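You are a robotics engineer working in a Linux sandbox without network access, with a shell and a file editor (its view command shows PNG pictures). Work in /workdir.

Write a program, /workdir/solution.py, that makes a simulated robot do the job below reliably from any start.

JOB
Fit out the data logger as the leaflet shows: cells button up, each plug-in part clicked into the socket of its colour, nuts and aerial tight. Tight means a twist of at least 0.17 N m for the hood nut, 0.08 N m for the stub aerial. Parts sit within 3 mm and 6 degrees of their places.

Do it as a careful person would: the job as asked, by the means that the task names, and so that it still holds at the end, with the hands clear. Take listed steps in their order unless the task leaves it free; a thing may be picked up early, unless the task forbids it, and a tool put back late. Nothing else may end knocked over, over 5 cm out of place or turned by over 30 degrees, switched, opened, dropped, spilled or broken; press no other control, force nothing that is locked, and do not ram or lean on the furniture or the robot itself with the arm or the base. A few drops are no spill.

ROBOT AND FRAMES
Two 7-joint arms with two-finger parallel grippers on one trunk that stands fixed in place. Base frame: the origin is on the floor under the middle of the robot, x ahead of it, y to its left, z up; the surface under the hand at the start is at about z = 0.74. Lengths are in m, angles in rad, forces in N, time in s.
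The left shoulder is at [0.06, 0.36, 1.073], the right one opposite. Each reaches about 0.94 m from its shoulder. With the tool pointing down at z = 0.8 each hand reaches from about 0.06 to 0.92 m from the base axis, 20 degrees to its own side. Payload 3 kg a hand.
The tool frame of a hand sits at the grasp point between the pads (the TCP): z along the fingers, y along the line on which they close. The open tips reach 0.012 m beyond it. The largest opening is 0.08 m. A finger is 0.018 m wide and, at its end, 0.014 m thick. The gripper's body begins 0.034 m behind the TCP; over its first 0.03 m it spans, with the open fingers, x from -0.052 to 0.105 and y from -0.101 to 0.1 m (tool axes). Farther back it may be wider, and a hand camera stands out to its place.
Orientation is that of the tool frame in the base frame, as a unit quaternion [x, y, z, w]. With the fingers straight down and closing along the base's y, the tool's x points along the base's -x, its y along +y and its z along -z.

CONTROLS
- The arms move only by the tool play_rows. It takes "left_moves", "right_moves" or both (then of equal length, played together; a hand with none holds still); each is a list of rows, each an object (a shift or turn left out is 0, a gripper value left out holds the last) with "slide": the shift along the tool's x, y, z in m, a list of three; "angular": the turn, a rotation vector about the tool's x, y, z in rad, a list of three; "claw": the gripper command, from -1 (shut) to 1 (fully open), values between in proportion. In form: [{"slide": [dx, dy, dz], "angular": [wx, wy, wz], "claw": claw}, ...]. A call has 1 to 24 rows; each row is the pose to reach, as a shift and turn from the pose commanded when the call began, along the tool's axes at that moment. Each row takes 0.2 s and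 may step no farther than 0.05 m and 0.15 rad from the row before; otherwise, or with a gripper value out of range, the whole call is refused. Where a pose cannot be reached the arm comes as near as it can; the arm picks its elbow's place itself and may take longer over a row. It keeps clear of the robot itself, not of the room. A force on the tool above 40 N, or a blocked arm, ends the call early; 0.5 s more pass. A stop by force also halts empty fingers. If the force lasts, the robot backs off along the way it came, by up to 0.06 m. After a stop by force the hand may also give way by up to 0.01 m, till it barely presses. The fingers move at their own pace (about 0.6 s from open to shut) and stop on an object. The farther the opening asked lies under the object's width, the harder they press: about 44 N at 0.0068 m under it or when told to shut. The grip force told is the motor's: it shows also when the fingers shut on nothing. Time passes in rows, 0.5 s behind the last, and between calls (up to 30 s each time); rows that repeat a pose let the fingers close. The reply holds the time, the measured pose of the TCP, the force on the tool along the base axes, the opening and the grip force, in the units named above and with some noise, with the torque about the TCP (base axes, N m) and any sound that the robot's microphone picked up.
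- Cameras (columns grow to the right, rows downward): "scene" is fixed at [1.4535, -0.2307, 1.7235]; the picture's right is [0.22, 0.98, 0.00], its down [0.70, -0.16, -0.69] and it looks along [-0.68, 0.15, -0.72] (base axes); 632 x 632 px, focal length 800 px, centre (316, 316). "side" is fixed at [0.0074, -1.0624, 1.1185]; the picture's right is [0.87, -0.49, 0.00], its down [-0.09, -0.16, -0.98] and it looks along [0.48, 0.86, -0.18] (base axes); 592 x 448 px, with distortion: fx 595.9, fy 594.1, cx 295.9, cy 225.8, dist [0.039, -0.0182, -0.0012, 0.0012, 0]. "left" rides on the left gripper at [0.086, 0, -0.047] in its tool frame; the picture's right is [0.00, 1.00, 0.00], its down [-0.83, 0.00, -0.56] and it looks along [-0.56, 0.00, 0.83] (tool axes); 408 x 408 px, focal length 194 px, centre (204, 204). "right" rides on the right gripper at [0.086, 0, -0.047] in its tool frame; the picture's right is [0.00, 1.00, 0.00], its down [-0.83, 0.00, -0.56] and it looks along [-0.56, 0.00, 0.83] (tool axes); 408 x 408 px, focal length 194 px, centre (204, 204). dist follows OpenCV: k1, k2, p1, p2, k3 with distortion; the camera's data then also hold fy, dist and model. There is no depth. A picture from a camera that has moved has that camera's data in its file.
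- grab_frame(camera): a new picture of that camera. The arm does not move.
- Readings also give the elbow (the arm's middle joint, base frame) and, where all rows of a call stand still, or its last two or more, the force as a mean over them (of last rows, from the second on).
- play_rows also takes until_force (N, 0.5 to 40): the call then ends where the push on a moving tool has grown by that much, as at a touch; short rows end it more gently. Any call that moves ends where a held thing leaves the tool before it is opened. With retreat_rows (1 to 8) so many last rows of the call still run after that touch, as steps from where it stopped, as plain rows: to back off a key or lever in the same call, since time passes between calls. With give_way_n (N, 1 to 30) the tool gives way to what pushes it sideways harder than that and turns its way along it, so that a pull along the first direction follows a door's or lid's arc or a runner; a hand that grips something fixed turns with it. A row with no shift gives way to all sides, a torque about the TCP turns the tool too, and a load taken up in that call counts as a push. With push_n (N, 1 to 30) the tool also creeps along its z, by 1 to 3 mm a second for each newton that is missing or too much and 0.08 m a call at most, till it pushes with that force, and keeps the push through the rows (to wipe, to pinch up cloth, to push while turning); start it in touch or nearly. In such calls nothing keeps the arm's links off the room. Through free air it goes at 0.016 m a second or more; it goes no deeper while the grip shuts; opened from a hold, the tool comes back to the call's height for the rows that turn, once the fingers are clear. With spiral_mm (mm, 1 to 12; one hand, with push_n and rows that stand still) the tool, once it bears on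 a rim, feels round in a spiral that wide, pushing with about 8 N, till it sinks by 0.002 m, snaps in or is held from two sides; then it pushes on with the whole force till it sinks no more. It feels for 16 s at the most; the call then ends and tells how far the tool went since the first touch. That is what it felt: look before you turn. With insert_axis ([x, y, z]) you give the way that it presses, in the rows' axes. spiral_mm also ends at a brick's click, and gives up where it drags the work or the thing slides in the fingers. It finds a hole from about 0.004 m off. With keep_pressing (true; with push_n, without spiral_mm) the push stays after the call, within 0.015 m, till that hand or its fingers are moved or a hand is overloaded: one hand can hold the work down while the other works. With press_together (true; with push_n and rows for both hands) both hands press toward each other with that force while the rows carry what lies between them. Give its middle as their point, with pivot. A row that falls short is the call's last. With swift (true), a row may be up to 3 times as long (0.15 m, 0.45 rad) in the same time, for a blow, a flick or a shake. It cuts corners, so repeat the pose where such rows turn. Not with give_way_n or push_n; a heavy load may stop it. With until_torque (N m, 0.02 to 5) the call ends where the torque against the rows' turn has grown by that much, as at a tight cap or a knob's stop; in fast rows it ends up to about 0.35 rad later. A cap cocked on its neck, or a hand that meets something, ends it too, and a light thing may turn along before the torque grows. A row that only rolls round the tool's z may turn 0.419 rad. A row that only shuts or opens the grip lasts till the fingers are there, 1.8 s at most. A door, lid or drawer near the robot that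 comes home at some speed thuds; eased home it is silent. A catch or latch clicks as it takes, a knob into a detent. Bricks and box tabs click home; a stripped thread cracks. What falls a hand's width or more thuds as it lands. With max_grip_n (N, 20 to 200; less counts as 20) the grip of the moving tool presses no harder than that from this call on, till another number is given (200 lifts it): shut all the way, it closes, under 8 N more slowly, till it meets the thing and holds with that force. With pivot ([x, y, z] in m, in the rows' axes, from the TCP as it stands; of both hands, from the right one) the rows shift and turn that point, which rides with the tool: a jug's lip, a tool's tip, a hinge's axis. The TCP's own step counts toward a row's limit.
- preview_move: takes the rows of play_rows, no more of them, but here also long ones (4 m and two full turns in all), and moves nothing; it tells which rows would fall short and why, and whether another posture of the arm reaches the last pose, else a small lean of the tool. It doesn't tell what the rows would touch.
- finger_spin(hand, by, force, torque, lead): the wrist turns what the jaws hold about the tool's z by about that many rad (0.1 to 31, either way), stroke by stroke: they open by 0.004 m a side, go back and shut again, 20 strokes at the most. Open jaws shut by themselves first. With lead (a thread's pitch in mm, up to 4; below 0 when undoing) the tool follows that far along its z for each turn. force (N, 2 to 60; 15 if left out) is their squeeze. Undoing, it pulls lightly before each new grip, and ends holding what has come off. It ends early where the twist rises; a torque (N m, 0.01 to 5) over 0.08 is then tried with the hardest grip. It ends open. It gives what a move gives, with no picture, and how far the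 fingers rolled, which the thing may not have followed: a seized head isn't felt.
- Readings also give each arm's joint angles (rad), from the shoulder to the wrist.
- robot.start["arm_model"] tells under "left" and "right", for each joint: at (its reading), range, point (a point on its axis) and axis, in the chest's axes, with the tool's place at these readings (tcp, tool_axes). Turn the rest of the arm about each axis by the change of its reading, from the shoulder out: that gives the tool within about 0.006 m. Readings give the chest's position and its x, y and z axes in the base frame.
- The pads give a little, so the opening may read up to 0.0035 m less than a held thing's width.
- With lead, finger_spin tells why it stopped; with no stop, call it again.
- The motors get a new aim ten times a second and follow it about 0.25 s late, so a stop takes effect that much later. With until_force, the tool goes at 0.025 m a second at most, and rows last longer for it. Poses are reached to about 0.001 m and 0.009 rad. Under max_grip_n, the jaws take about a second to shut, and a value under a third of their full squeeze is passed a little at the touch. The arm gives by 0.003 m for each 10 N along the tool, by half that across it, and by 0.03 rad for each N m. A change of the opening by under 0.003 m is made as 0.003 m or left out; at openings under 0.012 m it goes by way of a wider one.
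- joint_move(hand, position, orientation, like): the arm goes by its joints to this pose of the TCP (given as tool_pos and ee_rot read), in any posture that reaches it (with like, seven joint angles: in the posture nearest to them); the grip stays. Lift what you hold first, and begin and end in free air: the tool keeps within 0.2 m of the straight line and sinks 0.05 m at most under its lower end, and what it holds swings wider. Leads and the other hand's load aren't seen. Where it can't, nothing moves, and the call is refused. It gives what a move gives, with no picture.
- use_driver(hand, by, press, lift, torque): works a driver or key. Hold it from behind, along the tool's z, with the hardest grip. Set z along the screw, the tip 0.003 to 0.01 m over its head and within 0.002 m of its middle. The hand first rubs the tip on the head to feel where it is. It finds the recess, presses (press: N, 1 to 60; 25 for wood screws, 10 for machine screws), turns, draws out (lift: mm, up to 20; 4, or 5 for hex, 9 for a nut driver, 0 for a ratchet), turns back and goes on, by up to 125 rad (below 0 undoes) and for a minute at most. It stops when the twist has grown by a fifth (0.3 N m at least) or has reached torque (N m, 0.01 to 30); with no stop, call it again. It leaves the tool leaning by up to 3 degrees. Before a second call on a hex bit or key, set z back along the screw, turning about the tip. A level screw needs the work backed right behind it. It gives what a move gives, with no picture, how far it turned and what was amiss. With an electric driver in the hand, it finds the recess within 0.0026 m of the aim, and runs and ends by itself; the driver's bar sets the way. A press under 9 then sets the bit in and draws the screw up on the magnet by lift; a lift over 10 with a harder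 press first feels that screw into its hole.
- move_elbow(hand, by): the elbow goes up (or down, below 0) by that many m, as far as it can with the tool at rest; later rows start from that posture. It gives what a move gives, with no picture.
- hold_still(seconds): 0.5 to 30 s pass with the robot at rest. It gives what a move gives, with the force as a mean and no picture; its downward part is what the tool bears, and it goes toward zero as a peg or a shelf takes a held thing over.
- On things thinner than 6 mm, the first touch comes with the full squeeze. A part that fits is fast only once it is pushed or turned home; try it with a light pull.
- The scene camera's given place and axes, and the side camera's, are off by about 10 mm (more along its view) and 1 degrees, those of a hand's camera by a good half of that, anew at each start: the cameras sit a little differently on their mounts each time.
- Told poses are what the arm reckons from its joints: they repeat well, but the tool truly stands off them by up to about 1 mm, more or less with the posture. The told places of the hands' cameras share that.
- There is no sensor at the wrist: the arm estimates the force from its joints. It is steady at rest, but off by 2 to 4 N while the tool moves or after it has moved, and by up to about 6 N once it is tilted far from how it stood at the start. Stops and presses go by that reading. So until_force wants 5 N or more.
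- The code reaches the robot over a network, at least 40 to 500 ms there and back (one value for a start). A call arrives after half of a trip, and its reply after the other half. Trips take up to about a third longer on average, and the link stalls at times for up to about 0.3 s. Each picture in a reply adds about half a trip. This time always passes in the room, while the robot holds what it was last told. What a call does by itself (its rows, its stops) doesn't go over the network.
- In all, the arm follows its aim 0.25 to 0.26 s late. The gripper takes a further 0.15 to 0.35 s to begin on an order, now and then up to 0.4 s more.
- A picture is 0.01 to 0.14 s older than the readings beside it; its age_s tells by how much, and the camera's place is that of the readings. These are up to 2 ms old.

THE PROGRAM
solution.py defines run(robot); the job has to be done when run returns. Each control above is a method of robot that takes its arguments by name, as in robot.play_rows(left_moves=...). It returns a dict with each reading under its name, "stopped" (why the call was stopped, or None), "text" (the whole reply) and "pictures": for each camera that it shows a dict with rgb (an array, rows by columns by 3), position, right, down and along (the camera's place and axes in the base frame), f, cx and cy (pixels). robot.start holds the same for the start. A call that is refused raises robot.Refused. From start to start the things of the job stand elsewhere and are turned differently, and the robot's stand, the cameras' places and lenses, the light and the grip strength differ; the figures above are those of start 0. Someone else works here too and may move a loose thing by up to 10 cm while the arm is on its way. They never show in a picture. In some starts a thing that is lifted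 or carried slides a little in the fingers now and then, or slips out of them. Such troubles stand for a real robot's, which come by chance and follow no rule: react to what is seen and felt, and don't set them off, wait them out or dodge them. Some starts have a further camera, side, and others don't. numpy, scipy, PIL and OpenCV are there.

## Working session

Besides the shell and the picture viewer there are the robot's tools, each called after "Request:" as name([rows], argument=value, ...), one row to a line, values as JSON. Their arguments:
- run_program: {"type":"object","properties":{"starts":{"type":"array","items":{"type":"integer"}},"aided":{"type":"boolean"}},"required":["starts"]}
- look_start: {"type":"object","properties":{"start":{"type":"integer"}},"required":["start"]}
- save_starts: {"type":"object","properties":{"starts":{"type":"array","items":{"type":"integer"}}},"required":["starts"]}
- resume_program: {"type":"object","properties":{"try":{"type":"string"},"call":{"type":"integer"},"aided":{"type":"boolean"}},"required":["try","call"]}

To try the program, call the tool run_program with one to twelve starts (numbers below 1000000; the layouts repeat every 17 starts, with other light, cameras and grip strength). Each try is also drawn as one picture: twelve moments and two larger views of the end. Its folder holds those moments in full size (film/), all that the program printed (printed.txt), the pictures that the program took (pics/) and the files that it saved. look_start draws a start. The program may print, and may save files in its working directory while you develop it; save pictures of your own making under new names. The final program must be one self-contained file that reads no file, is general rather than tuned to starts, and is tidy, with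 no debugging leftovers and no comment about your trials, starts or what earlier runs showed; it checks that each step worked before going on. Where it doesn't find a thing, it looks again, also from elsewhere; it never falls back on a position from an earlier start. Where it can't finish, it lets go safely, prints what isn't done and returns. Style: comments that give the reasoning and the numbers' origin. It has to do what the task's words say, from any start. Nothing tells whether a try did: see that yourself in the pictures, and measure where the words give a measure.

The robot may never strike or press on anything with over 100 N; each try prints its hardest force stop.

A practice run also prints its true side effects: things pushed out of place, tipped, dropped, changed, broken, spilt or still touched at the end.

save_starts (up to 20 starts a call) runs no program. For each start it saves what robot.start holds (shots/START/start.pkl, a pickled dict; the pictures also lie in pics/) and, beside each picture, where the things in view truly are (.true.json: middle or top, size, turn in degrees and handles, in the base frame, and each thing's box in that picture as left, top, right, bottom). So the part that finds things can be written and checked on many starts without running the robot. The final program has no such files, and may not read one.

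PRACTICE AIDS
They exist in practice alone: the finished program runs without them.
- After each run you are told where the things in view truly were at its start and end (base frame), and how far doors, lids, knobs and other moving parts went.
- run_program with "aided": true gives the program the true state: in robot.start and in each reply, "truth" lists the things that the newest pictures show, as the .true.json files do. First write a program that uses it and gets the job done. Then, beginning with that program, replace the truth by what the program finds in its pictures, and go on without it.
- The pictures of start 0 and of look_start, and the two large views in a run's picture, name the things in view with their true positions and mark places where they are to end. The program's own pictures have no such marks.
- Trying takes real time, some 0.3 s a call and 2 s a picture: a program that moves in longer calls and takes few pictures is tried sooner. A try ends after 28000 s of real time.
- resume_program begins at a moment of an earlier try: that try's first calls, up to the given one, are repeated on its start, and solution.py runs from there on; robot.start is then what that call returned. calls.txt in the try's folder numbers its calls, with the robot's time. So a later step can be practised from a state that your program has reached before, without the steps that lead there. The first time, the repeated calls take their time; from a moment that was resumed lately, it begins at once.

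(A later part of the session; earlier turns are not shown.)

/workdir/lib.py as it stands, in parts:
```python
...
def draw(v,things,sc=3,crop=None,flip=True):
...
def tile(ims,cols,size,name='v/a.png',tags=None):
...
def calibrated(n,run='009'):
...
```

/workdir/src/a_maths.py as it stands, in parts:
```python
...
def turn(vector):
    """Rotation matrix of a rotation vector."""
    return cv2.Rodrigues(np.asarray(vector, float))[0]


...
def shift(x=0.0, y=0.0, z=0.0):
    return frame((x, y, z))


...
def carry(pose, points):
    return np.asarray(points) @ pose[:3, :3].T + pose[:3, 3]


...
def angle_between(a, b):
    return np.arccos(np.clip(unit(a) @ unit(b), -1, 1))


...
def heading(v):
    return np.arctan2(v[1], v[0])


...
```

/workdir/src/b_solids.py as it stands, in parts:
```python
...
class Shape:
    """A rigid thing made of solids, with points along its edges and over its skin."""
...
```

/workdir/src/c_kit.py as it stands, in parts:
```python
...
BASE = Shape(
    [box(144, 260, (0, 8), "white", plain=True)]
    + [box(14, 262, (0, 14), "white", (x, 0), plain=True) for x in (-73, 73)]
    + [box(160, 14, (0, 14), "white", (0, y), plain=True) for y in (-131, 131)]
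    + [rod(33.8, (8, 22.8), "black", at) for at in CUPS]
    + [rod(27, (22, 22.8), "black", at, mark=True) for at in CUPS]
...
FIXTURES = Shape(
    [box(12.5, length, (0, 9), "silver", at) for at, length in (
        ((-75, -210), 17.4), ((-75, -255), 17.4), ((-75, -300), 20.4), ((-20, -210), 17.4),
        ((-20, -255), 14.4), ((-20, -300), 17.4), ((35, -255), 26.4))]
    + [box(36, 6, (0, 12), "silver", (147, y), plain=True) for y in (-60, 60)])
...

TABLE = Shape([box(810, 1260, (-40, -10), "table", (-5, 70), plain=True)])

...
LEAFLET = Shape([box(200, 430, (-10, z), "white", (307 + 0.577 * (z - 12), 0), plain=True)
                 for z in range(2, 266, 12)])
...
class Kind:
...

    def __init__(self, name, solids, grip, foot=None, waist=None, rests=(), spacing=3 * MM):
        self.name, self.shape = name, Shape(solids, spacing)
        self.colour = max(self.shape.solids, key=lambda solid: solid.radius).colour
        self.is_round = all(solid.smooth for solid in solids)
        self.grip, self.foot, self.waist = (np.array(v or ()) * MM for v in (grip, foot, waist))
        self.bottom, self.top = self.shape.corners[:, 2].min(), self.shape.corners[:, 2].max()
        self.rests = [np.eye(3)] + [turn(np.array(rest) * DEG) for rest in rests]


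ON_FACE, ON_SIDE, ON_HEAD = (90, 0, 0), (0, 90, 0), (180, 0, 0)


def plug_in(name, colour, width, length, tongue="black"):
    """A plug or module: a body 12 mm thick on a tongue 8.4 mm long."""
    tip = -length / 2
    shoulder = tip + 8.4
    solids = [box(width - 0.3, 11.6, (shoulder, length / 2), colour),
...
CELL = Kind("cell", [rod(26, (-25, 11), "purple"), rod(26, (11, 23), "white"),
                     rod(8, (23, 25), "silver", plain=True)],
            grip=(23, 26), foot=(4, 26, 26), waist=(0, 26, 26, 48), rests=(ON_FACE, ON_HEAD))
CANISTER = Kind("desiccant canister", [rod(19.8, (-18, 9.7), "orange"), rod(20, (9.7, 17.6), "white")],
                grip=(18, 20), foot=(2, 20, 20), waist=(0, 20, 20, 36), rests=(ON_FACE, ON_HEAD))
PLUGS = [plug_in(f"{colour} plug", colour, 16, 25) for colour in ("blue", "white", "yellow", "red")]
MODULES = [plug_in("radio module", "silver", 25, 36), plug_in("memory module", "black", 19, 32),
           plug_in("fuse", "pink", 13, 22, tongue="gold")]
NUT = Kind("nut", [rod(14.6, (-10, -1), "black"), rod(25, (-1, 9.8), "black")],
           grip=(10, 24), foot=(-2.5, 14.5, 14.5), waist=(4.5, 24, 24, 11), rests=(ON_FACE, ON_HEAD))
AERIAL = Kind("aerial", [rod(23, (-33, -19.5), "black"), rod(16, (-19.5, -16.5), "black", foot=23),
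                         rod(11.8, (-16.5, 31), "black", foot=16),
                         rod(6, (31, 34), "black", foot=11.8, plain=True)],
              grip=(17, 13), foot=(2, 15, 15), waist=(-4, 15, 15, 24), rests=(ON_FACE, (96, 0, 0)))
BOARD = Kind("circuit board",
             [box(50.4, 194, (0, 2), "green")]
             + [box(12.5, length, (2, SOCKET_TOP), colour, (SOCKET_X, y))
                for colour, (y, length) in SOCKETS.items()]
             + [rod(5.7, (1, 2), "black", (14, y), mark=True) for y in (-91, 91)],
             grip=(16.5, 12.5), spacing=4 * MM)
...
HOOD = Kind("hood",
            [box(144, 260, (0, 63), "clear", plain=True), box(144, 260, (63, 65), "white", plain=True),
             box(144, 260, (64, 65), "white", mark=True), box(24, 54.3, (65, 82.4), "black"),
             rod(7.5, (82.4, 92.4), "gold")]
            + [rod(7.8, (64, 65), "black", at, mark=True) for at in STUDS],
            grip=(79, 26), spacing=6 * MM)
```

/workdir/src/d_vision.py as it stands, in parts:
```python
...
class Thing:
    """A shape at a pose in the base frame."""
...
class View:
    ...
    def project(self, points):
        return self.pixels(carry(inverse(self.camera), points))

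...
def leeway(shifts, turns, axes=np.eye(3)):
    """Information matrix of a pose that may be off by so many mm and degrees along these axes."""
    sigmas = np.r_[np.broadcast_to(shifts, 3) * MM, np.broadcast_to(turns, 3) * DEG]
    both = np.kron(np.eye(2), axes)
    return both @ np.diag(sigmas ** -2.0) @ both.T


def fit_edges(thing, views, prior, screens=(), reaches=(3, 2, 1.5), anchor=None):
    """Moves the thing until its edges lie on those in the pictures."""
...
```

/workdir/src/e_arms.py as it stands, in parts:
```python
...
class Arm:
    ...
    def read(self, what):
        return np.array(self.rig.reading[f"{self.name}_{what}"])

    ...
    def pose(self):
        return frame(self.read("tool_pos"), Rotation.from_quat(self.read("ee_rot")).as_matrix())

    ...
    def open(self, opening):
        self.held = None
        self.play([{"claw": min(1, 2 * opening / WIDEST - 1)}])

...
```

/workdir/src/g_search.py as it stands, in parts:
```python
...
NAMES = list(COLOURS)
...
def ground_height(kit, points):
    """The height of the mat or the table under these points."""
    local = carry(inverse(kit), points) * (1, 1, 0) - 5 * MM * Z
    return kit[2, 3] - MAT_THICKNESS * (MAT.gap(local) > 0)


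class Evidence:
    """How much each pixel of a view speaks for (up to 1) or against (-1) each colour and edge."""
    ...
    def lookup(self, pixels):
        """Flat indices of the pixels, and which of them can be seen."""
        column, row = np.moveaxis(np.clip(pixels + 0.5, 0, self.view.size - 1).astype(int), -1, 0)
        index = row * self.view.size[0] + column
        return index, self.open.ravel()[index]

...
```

View /workdir/v/a.png

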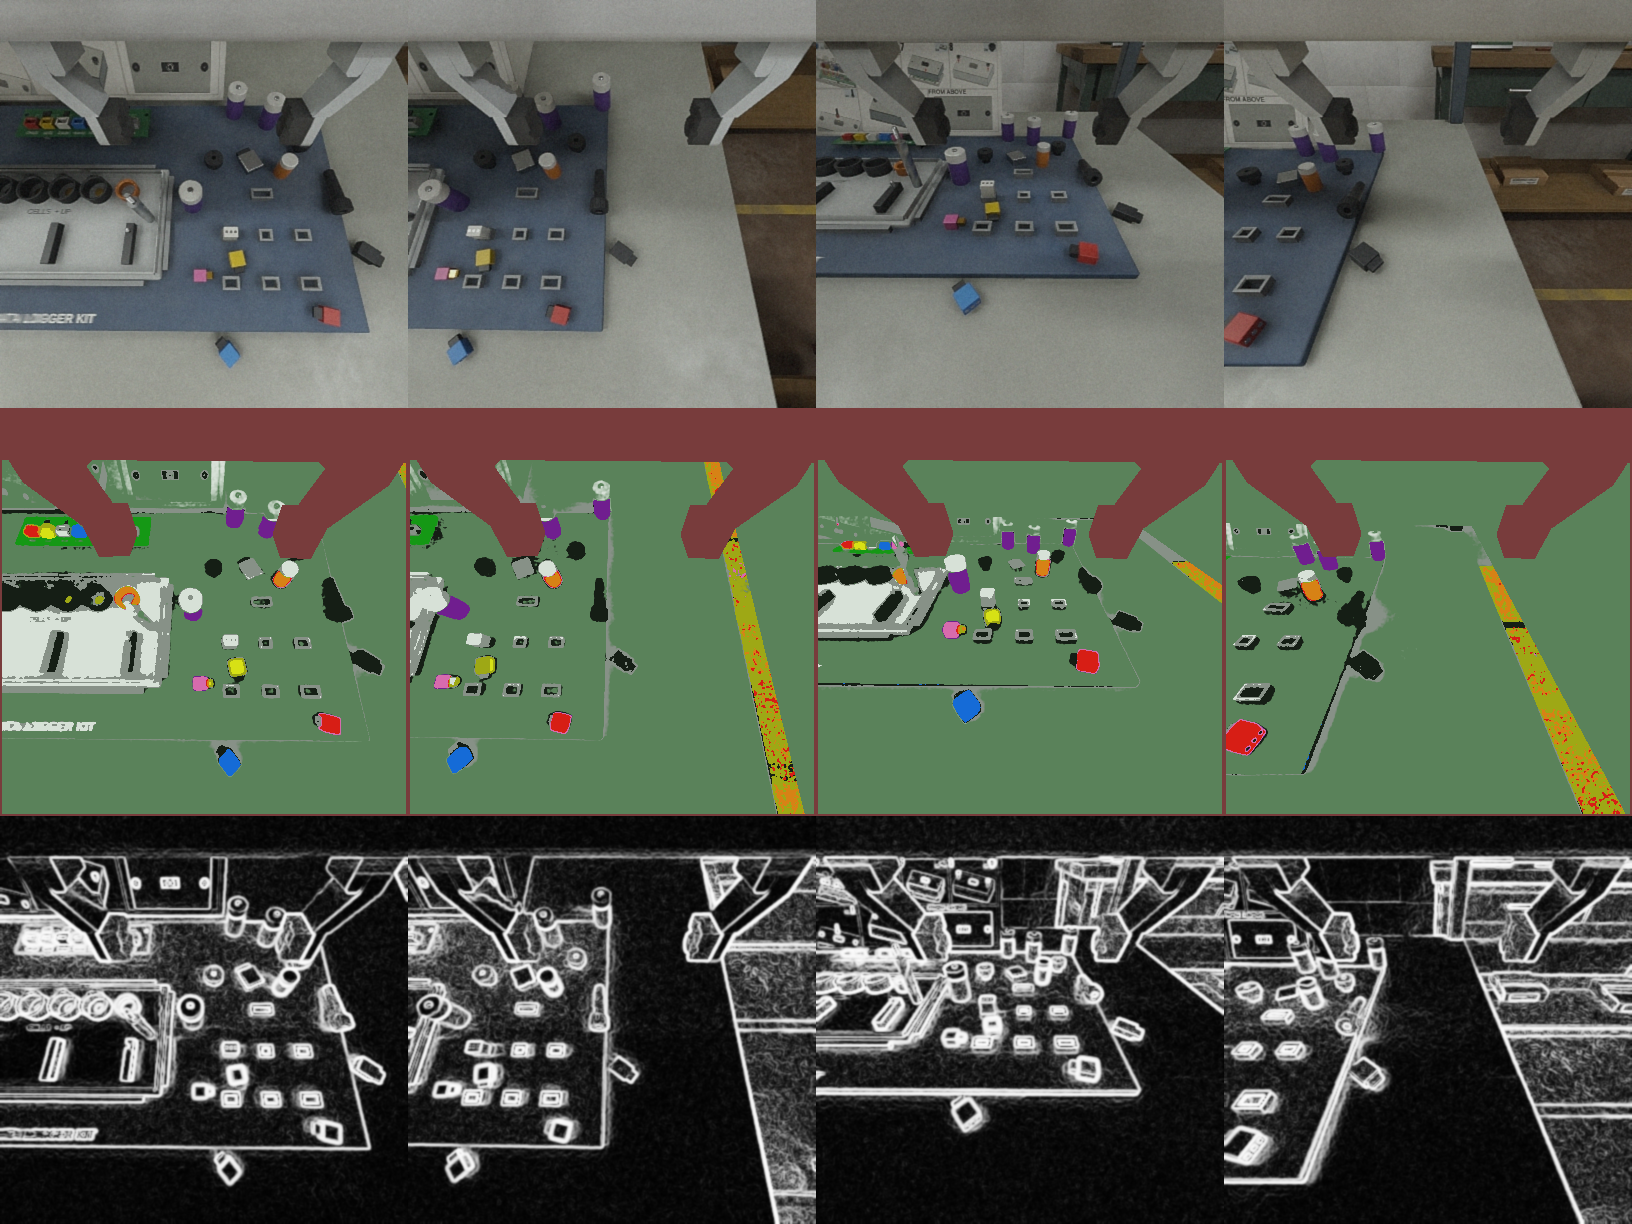

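```bash
cd /workdir; sed -i 's/TABLE = Shape(\[box(810, 1260, (-40, -10), "table", (-5, 70), plain=True)\])/TABLE = Shape([box(810, 1230, (-40, -10), "table", (-5, 85), plain=True)])/' src/c_kit.py
cat >> src/g_search.py <<'E'


class Part(Thing):
    """A loose thing of a known kind."""

    def __init__(self, kind, pose):
        super().__init__(kind.shape, pose)
        self.kind, self.name = kind, kind.name


def frames(places, axes):
    poses = np.tile(np.eye(4), (len(places), 1, 1))
    poses[:, :3, 3], poses[:, :3, :3] = places, axes
    return poses


class Search:
    """Looks for parts in several views at once."""

    def __init__(self, views, kit, screens=(), known=()):
        self.views, self.kit = views, kit
        self.evidence = [Evidence(view, kit) for view in views]
        self.chance = np.random.default_rng(0)
        for things, hides in ((screens, True), (known, False)):
            for thing in things:
                self.explain(thing, hides)

    def explain(self, thing, hides=False):
        for evidence in self.evidence:
            evidence.explain(thing, hides)

    def score(self, shape, poses):
        return sum(evidence.score(shape, poses) for evidence in self.evidence)

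    def quality(self, thing):
        """About 0.5 and more where the thing truly is, 0 or less where there is nothing."""
        total, whole = self.score(thing.shape, thing.pose[None])[:, 0]
        return total / (whole + 100 * MM ** 2)

    def blobs(self, colour, height, middle, reach, count):
        """Places at a height over the ground where the views agree on a colour, best first."""
        steps = [np.arange(-r, r, 3 * MM) for r in np.broadcast_to(reach, 2)]
        points = np.dstack([*np.meshgrid(*steps), np.zeros((len(steps[1]), len(steps[0])))]) + middle
        points[..., 2] = ground_height(self.kit, points) + height
        votes, voters = 0, 0
        for evidence in self.evidence:
            index, seen = evidence.lookup(evidence.view.project(points))
            votes += seen * evidence.colours.reshape(-1, len(NAMES))[index, NAMES.index(colour)]
            voters += seen
        votes = cv2.GaussianBlur(np.maximum(votes / (voters + 1), 0), (0, 0), 1.3)
        peaks = (votes > 0.04) & (votes == cv2.dilate(votes, np.ones((9, 9))))
        return points[peaks][np.argsort(-votes[peaks])[:count]]

    def grounded(self, shape, poses, lift, falling):
        """Lifts poses out of the ground, and lets those marked as falling drop onto it."""
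        corners = shape.corners[::2 if len(shape.corners) > 32 else 1]
        corners = corners @ poses[:, :3, :3].transpose(0, 2, 1) + poses[:, None, :3, 3]
        depth = np.max(ground_height(self.kit, corners) + lift - corners[..., 2], 1)
        poses[:, 2, 3] += np.where(falling, depth, np.maximum(depth, 0))
        return poses

    def climb(self, shape, poses, lift=0):
        """Improves the best few poses by ever smaller random steps; gives (score, pose)."""
        scores, climbers = self.score(shape, poses)[0], []
        for _ in range(min(5, len(poses))):
            climbers.append(poses[scores.argmax()])
            alike = np.einsum("nij,ij->n", poses[:, :3, :3], climbers[-1][:3, :3]) > 2.5
            scores[alike] = -np.inf
        climbers, count = np.array(climbers), 40
        for size in np.geomspace(1, 0.15, 10):
            tried = np.repeat(climbers, count, 0)
            steps = self.chance.normal(size=(len(tried), 6)) * size
            steps *= np.r_[[0.2 * shape.radius] * 2, 3 * MM, [min(0.25, 4 * MM / shape.radius)] * 2, 0.2]
            steps[self.chance.random(len(tried)) < 0.5, 3:5] = 0
            steps[::count] = 0
            tried = frames(tried[:, :3, 3] + steps[:, :3],
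                           Rotation.from_rotvec(steps[:, 3:]).as_matrix() @ tried[:, :3, :3])
            tried = self.grounded(shape, tried, lift, np.arange(len(tried)) % 2)
            scores = self.score(shape, tried)[0].reshape(-1, count)
            climbers = tried[scores.argmax(1) + count * np.arange(len(scores))]
            if size < 0.5:
                climbers = climbers[np.argsort(-scores.max(1))[:2]]
        return scores.max(), climbers[0]

    def around(self, kind, place, shape=None, lift=0):
        """The best pose of a kind near a place, trying each way that it can lie."""
        shape = shape or kind.shape
        attitudes = [turn(yaw * Z) @ rest for rest in kind.rests for yaw in np.arange(0, 360, 20) * DEG
                     if yaw == 0 or not (kind.is_round and abs(rest[2, 2]) > 0.99)]
        offsets = np.array(list(itertools.product((-2, -1, 0, 1, 2), (-2, -1, 0, 1, 2), (0,))))
        places = place + offsets[np.sum(offsets ** 2, 1) < 8] * 0.25 * shape.radius
        poses = frames(np.repeat(places, len(attitudes), 0), np.tile(attitudes, (len(places), 1, 1)))
        return self.climb(shape, self.grounded(shape, poses, lift, True), lift)

    def find(self, kinds, middle, reach):
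        """Finds a part for each of the kinds; the clearest are taken first and then explained away."""
        found, wanted = [], list(kinds)
        # Colours leave no doubt; black things are told apart by shape; white and silver, which
        # may show no better than the table, are sought last, also beside every black tongue.
        for rank in range(3):
            group = [k for k in dict.fromkeys(wanted)
                     if {"black": 1, "white": 2, "silver": 2}.get(k.colour, 0) == rank]
            tried = []
            for kind in group:
                count = (wanted.count(kind) + 1, 8, 4)[rank]
                colours = [kind.colour] + ["black"] * (rank == 2)
                tried += [(kind, self.around(kind, place)[1]) for colour in colours
                          for place in self.blobs(colour, 8 * MM, middle, reach, count)]
            while tried := [(kind, pose) for kind, pose in tried if kind in wanted]:
                scores = [self.score(kind.shape, pose[None])[0, 0] for kind, pose in tried]
                part = Part(*tried.pop(np.argmax(scores)))
                part.quality = self.quality(part)
                if part.quality > 0.15:
                    found.append(part)
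                    wanted.remove(part.kind)
                    self.explain(part)
        return found
E
cat >> lib.py <<'E'
KN={'lithium cell':CELL,'desiccant canister':CANISTER,'blade fuse':MODULES[2],'memory module':MODULES[1],'radio module':MODULES[0],'hood nut':NUT,'circuit board':BOARD,'logger hood':HOOD}
def truths(truth):
    out=[];k=3
    for t in truth:
        if t['name']=='terminal plug': out.append((PLUGS[k],t)); k-=1
        elif t['name'] in KN: out.append((KN[t['name']],t))
    return out
def compare(p,truth):
    c=[t for k,t in truths(truth) if k is p.kind]
    if not c: return f'{p.name[:8]:8} {p.pose[:3,3]*1000} tilt {angle_between(p.pose[:3,2],Z)/DEG:.0f}'
    mid=carry(p.pose,[0,0,(p.kind.top+p.kind.bottom)/2])
    t=min(c,key=lambda t:np.linalg.norm(t['centre']-mid))
    dy=(heading(p.pose[:,0])/DEG-t['yaw']+90)%180-90
    return f"{p.name[:8]:8} {(mid-t['centre'])*1000} tilt {angle_between(p.pose[:3,2],Z)/DEG:.0f}/{t['tilt']} dyaw {dy:.0f}"
E
cat > t7.py <<'E'
from lib import *
ALL=[CELL]*4+[CANISTER,*PLUGS,*MODULES,NUT,NUT,AERIAL]
t0=time.time()
for k in ALL: k.shape.aspects
print('aspects',time.time()-t0)
ims=[]
for n in map(int,sys.argv[1:]):
    kit,rig,vs=calibrated(n); truth=rig.robot.start['truth']
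    sv=[v for v in vs if v.tag=='survey']
    t0=time.time()
    board=Thing(BOARD.shape,rig.kit@shift(0.147,0,0.012))
    S=Search(sv,rig.kit,[Thing(LEAFLET,rig.kit)],[Thing(BASE,rig.kit),Thing(FIXTURES,rig.kit),board])
    t1=time.time()
    found=S.find(ALL,carry(rig.kit,[0,-0.3,0]),(0.32,0.22))
    print(n,'time',round(t1-t0,1),round(time.time()-t1,1),len(found))
    for p in found:
        a=compare(p,truth)
        fit_edges(p,sv,leeway(3,10),found,(2,1.5))
        print('  ',a,round(p.quality,2),'|',compare(p,truth)[9:])
    ims.append(draw(sv[1],found,3)[250:1224,300:1224]); ims.append(draw(sv[4],found,3)[250:1224,0:924])
tile(ims,2,800)
E
python t7.py 4 9
```

```text
aspects 1.463083028793335
4 time 0.8 8.4 14
   desiccan [ 0.38 -0.4   0.12] tilt 2/0 dyaw -54 0.59 | [0.2  0.26 0.77] tilt 2/0 dyaw -52
   cell     [-0.22  0.28  0.78] tilt 3/0 dyaw -59 0.49 | [-0.18  0.68 -0.1 ] tilt 5/0 dyaw -60
   cell     [0.01 0.16 0.06] tilt 0/0 dyaw 88 0.46 | [0.17 0.08 0.54] tilt 2/0 dyaw 86
   cell     [ 0.55 -0.09  0.42] tilt 2/0 dyaw -80 0.4 | [0.9  0.42 0.54] tilt 2/0 dyaw -78
   cell     [-0.18  0.13  0.44] tilt 2/0 dyaw 81 0.49 | [-0.1   0.06  0.87] tilt 1/0 dyaw 81
   red plug [ 0.31 -0.6   0.61] tilt 85/90 dyaw 0 0.45 | [ 0.45 -0.07  0.83] tilt 90/90 dyaw -0
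   blue plu [-0.1  -0.47 -0.14] tilt 90/90 dyaw -0 0.48 | [-0.65 -0.59 -0.16] tilt 88/90 dyaw -0
   yellow p [-1.   -0.25  0.38] tilt 85/90 dyaw -2 0.4 | [ 0.02 -0.25  0.47] tilt 84/90 dyaw -2
   fuse     [ 0.05 -0.16  1.37] tilt 92/90 dyaw -1 0.46 | [ 0.01 -0.55  0.15] tilt 91/90 dyaw 0
   aerial   [ 651.42 -261.5   759.09] tilt 96 0.47 | [ 651.79 -261.94  759.97] tilt 97
   nut      [ 0.15 -0.22  0.54] tilt 5/0 dyaw -22 0.54 | [ 0.03 -0.46  0.21] tilt 4/0 dyaw -23
   memory m [0.94 0.53 0.3 ] tilt 90/90 dyaw -0 0.49 | [1.11 0.25 0.51] tilt 86/90 dyaw 2
   nut      [1.   0.21 0.38] tilt 4/0 dyaw -15 0.49 | [0.4  0.08 1.07] tilt 2/0 dyaw -16
   radio mo [0.59 1.   0.91] tilt 91/90 dyaw 0 0.37 | [0.34 0.45 0.12] tilt 92/90 dyaw 0
9 time 0.7 9.0 15
   desiccan [ 0.8  -0.29  0.55] tilt 92/90 dyaw 1 0.56 | [ 1.02 -0.44  0.03] tilt 92/90 dyaw 1
   cell     [-0.19 -0.6   0.33] tilt 1/0 dyaw 83 0.58 | [ 0.94  0.14 -0.79] tilt 2/0 dyaw 81
   cell     [ 1.19 -0.28  0.09] tilt 0/0 dyaw 47 0.52 | [ 1.23 -0.06 -0.69] tilt 2/0 dyaw 50
   cell     [ 0.55 -0.08  0.48] tilt 2/0 dyaw 23 0.43 | [ 1.49 -0.17 -0.38] tilt 2/0 dyaw 22
   cell     [ 0.96 -0.38  0.21] tilt 1/0 dyaw -80 0.34 | [ 1.4   0.07 -0.46] tilt 1/0 dyaw -81
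   red plug [ 1.66 -0.58  0.34] tilt 89/90 dyaw 0 0.5 | [ 1.76 -1.11  0.25] tilt 89/90 dyaw 0
   fuse     [ 1.17 -0.5   0.43] tilt 89/90 dyaw 2 0.49 | [ 0.88 -0.61 -0.79] tilt 90/90 dyaw 0
   yellow p [-0.36 -0.82  0.42] tilt 85/90 dyaw 2 0.39 | [ 0.44 -0.33 -0.64] tilt 89/90 dyaw -0
   blue plu [ 1.25 -0.26  0.6 ] tilt 82/90 dyaw -0 0.47 | [ 0.56 -0.85 -0.7 ] tilt 86/90 dyaw -1
   aerial   [ 626.87 -292.66  760.31] tilt 93 0.41 | [ 626.62 -292.64  759.19] tilt 96
   nut      [ 0.58 -0.71  0.48] tilt 4/0 dyaw -78 0.57 | [ 1.07 -0.56 -0.54] tilt 1/0 dyaw -76
   nut      [-0.84 -1.02  5.5 ] tilt 142/0 dyaw -82 0.49 | [-1.25 -0.99  6.71] tilt 141/0 dyaw -81
   memory m [ 0.9  -0.84  0.44] tilt 90/90 dyaw 12 0.43 | [ 0.84 -0.91  0.3 ] tilt 90/90 dyaw 67
   radio mo [ 1.05 -0.68  0.33] tilt 88/90 dyaw 0 0.46 | [ 1.13 -0.87 -1.1 ] tilt 89/90 dyaw -0
   white pl [ 1.06 -1.2   0.69] tilt 87/90 dyaw -1 0.48 | [ 1.31 -0.99 -0.79] tilt 89/90 dyaw -0
```

View /workdir/v/a.png

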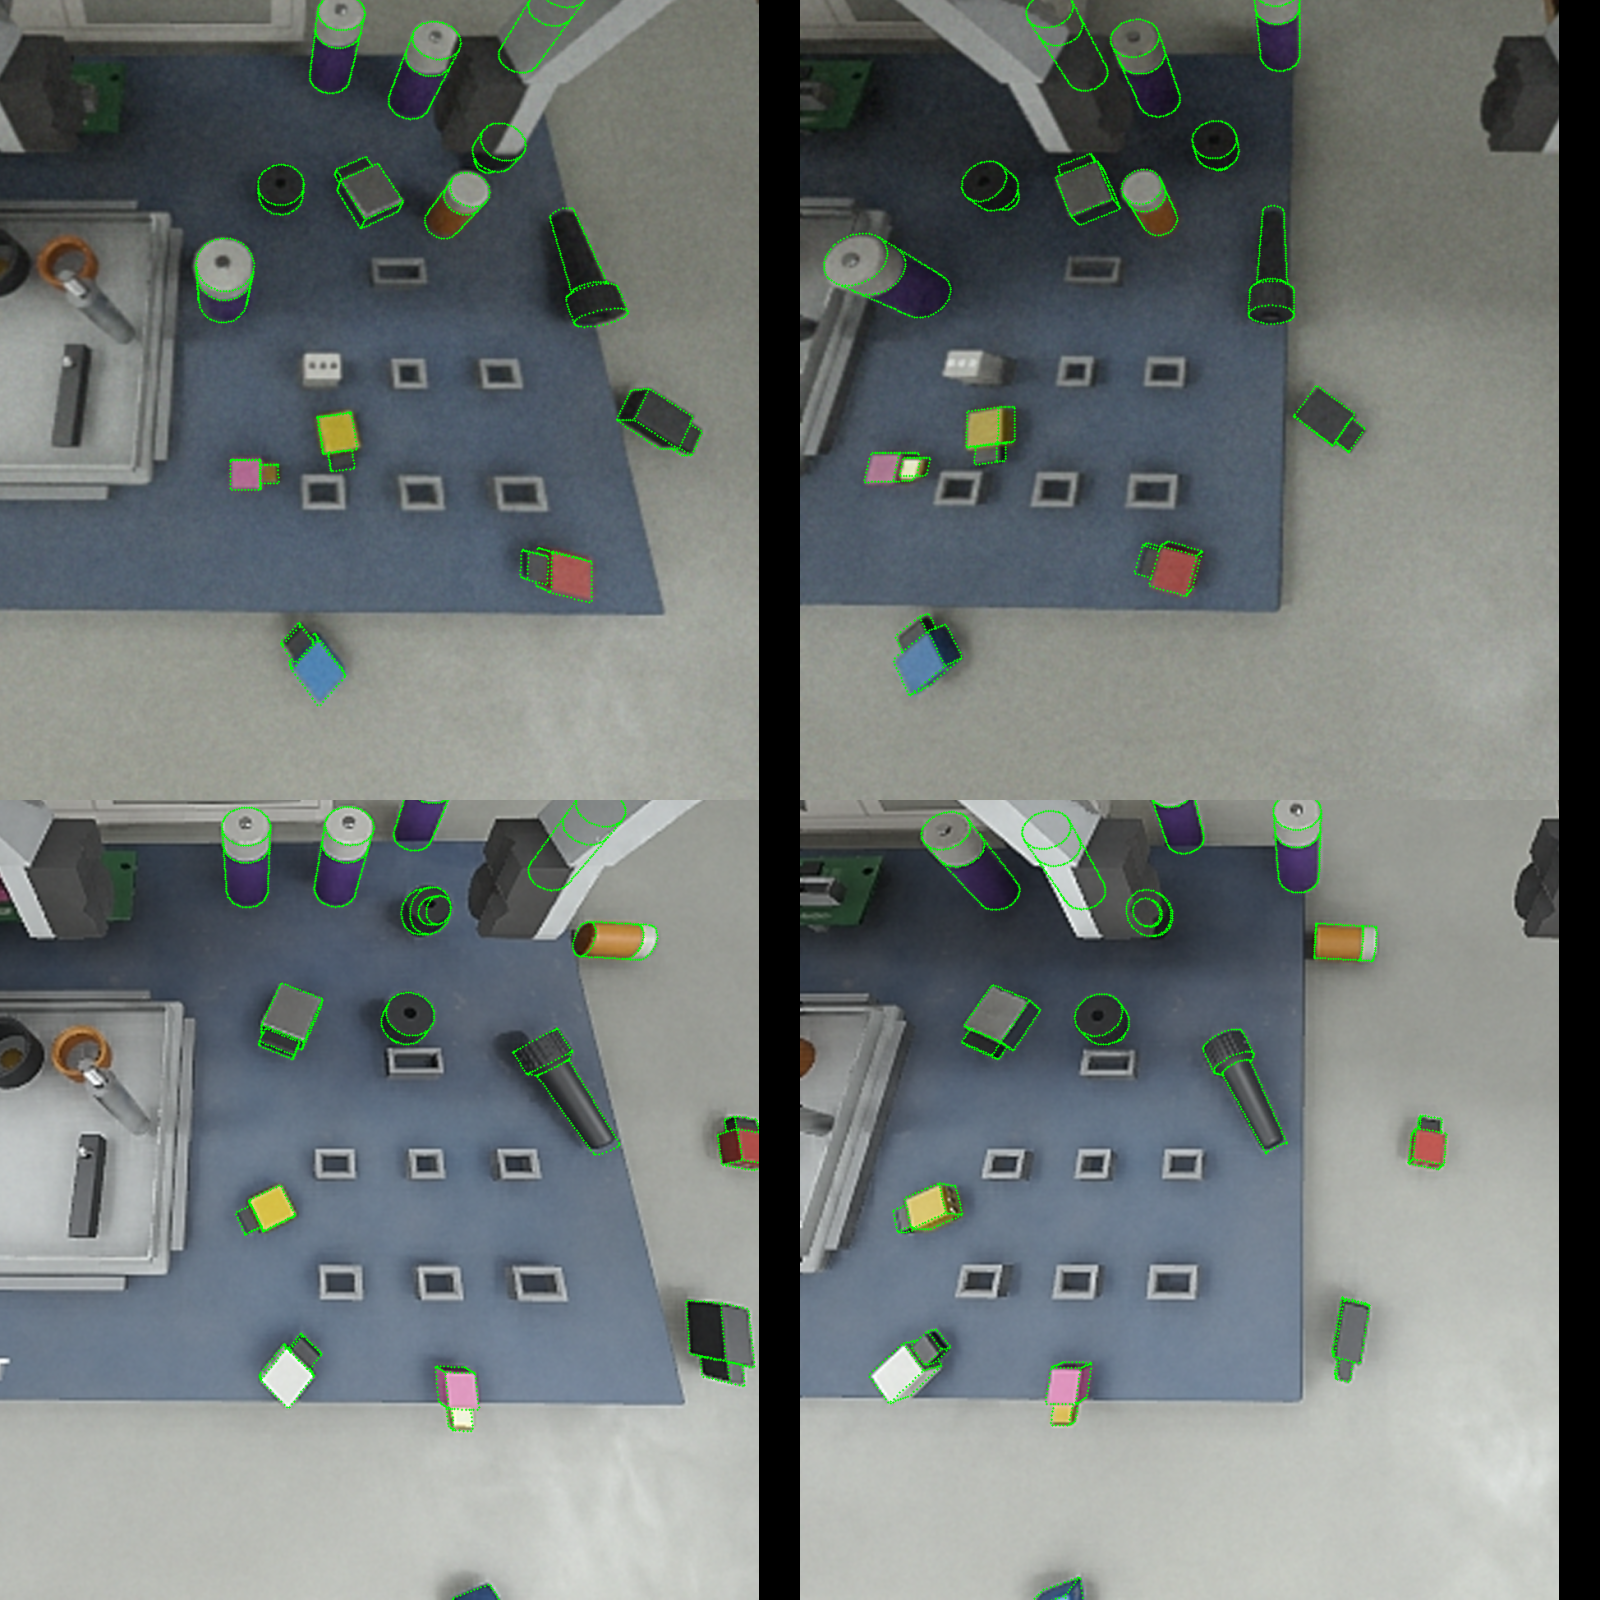

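```bash
cd /workdir; python - <<'E'
s=open('src/g_search.py').read()
s=s.replace('''    def grounded(self, shape, poses, lift, falling):
        """Lifts poses out of the ground, and lets those marked as falling drop onto it."""
        corners = shape.corners[::2 if len(shape.corners) > 32 else 1]
        corners = corners @ poses[:, :3, :3].transpose(0, 2, 1) + poses[:, None, :3, 3]
        depth = np.max(ground_height(self.kit, corners) + lift - corners[..., 2], 1)
        poses[:, 2, 3] += np.where(falling, depth, np.maximum(depth, 0))
        return poses

    def climb(self, shape, poses, lift=0):
        """Improves the best few poses by ever smaller random steps; gives (score, pose)."""
        scores, climbers = self.score(shape, poses)[0], []
''','''    def merit(self, kind, poses, falling):
        """Scores poses after lifting them out of the ground, or letting them fall onto it.

        A part that leans or floats needs something under it, which is rare: that costs a share.
        """
        corners = kind.sign.corners @ poses[:, :3, :3].transpose(0, 2, 1) + poses[:, None, :3, 3]
        air = np.min(corners[..., 2] - ground_height(self.kit, corners), 1) - kind.perch
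        sink = np.where(falling, air, np.minimum(air, 0))
        poses[:, 2, 3] -= sink
        oddness = np.minimum(kind.lean(poses[:, 2, :3]) / (20 * DEG), 1) + (air - sink) / (20 * MM)
        return self.score(kind.sign, poses)[0] * (1 - 0.12 * oddness)

    def climb(self, kind, poses):
        """Improves the best few poses by ever smaller random steps; gives the best."""
        scores, climbers, radius = self.merit(kind, poses, True), [], kind.sign.radius
''')
s=s.replace("steps *= np.r_[[0.2 * shape.radius] * 2, 3 * MM, [min(0.25, 4 * MM / shape.radius)] * 2, 0.2]","steps *= np.r_[[0.2 * radius] * 2, 3 * MM, [min(0.25, 5 * MM / radius)] * 2, 0.2]")
s=s.replace('''            tried = self.grounded(shape, tried, lift, np.arange(len(tried)) % 2)
            scores = self.score(shape, tried)[0].reshape(-1, count)
''','''            scores = self.merit(kind, tried, np.arange(len(tried)) % 2).reshape(-1, count)
''')
s=s.replace("return scores.max(), climbers[0]","return climbers[0]")
s=s.replace('''    def around(self, kind, place, shape=None, lift=0):
        """The best pose of a kind near a place, trying each way that it can lie."""
        shape = shape or kind.shape
''','''    def around(self, kind, place):
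        """The best pose of a kind near a place, trying each way that it can lie."""
''')
s=s.replace("0.25 * shape.radius","0.25 * kind.sign.radius")
s=s.replace("return self.climb(shape, self.grounded(shape, poses, lift, True), lift)","return self.climb(kind, poses)")
s=s.replace('''                tried += [(kind, self.around(kind, place)[1]) for colour in colours
                          for place in self.blobs(colour, 8 * MM, middle, reach, count)]
''','''                heights = [kind.perch + 8 * MM] + [20 * MM] * (rank == 2)
                places = [self.blobs(colour, height, middle, reach, count)
                          for colour, height in zip([kind.colour, kind.colour, "black"], [*heights, 8 * MM][:1 + 2 * (rank == 2)])]
                tried += [(kind, self.around(kind, place)) for place in apart(np.vstack(places), 8 * MM)]
''')
s=s.replace('''                colours = [kind.colour] + ["black"] * (rank == 2)
                heights = [kind.perch + 8 * MM] + [20 * MM] * (rank == 2)
                places = [self.blobs(colour, height, middle, reach, count)
                          for colour, height in zip([kind.colour, kind.colour, "black"], [*heights, 8 * MM][:1 + 2 * (rank == 2)])]
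''','''                clues = [(kind.colour, kind.perch + 8 * MM)]
                clues += [(kind.colour, 22 * MM), ("black", 6 * MM)] * (rank == 2)
                places = [self.blobs(*clue, middle, reach, count) for clue in clues]
''')
s=s.replace("scores = [self.score(kind.shape, pose[None])[0, 0] for kind, pose in tried]","scores = [self.merit(kind, pose[None], False)[0] for kind, pose in tried]")
s=s.replace("total, whole = self.score(thing.shape, thing.pose[None])[:, 0]","total, whole = self.score(part.kind.sign, part.pose[None])[:, 0]").replace("def quality(self, thing):","def quality(self, part):")
s=s.replace('''class Search:''','''def apart(places, spacing):
    """The places without those that lie near an earlier one."""
    return [place for i, place in enumerate(places)
            if np.all(np.linalg.norm(places[:i, :2] - place[:2], axis=1) > spacing)]


class Search:''')
open('src/g_search.py','w').write(s)
s=open('src/c_kit.py').read()
s=s.replace('''    def __init__(self, name, solids, grip, foot=None, waist=None, rests=(), spacing=3 * MM):
        self.name, self.shape = name, Shape(solids, spacing)
        self.colour = max(self.shape.solids, key=lambda solid: solid.radius).colour
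''','''    def __init__(self, name, solids, grip, foot=None, waist=None, rests=(), spacing=3 * MM,
                 sign=None, perch=0):
        self.name, self.shape = name, Shape(solids, spacing)
        self.sign, self.perch = Shape(sign) if sign else self.shape, perch * MM
        self.colour = max(self.sign.solids, key=lambda solid: solid.radius).colour
''')
s=s.replace('''for rest in rests]
''','''for rest in rests]

    def lean(self, up):
        """The angle from the nearest way of lying still, given "up" in the part's own axes."""
        up = np.asarray(up)
        if self.is_round:
            return np.min([abs(np.arccos(np.clip(up[..., 2], -1, 1)) - np.arccos(rest[2, 2]))
                           for rest in self.rests], 0)
        return np.arccos(np.clip(np.max([abs(up @ rest[2]) for rest in self.rests], 0), -1, 1))
''')
s=s.replace('''rod(25, (-1, 9.8), "black")],''','''rod(25, (-1, 9.8), "black"),
                   rod(6, (9, 9.8), "black", mark=True)],''')
open('src/c_kit.py','w').write(s)
s=open('t7.py').read()
s=s.replace("print('  ',a,round(p.quality,2),'|',compare(p,truth)[9:])","show(p,truth)")
open('t7.py','w').write(s)
E
cat >> lib.py <<'E'
def errors(p,truth):
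    c=[t for k,t in truths(truth) if k is p.kind]
    if not c: return None
    mid=carry(p.pose,[0,0,(p.kind.top+p.kind.bottom)/2])
    t=min(c,key=lambda t:np.linalg.norm(t['centre']-mid))
    tilt=angle_between(p.pose[:3,2],Z)/DEG
    return np.linalg.norm(mid-t['centre'])*1000,abs(tilt-t['tilt'])
def show(p,truth,lim=(2.5,9)):
    e=errors(p,truth)
    if e is None or e[0]>lim[0] or e[1]>lim[1] or p.quality<0.3: print('   ',compare(p,truth),round(p.quality,2))
E
python t7.py 2 4 7 9 11 14
```

```text
aspects 1.4101214408874512
2 time 0.7 8.6 15
    aerial   [ 768.67 -198.73  759.4 ] tilt 95 0.4
4 time 0.7 9.2 15
    aerial   [ 651.54 -261.88  760.09] tilt 96 0.48
    white pl [-0.61  0.05  1.  ] tilt 3/0 dyaw -3 0.19
7 time 0.7 8.3 15
    aerial   [ 701.1  -382.8   760.01] tilt 95 0.4
9 time 0.7 9.6 15
    aerial   [ 626.57 -292.67  759.16] tilt 96 0.43
11 time 0.6 9.7 15
    aerial   [ 704.32 -190.49  782.67] tilt 0 0.44
    radio mo [-0.75 -0.28 -0.3 ] tilt 78/79 dyaw -1 0.2
14 time 0.6 9.7 15
    aerial   [ 771.68 -223.47  759.95] tilt 97 0.3
```

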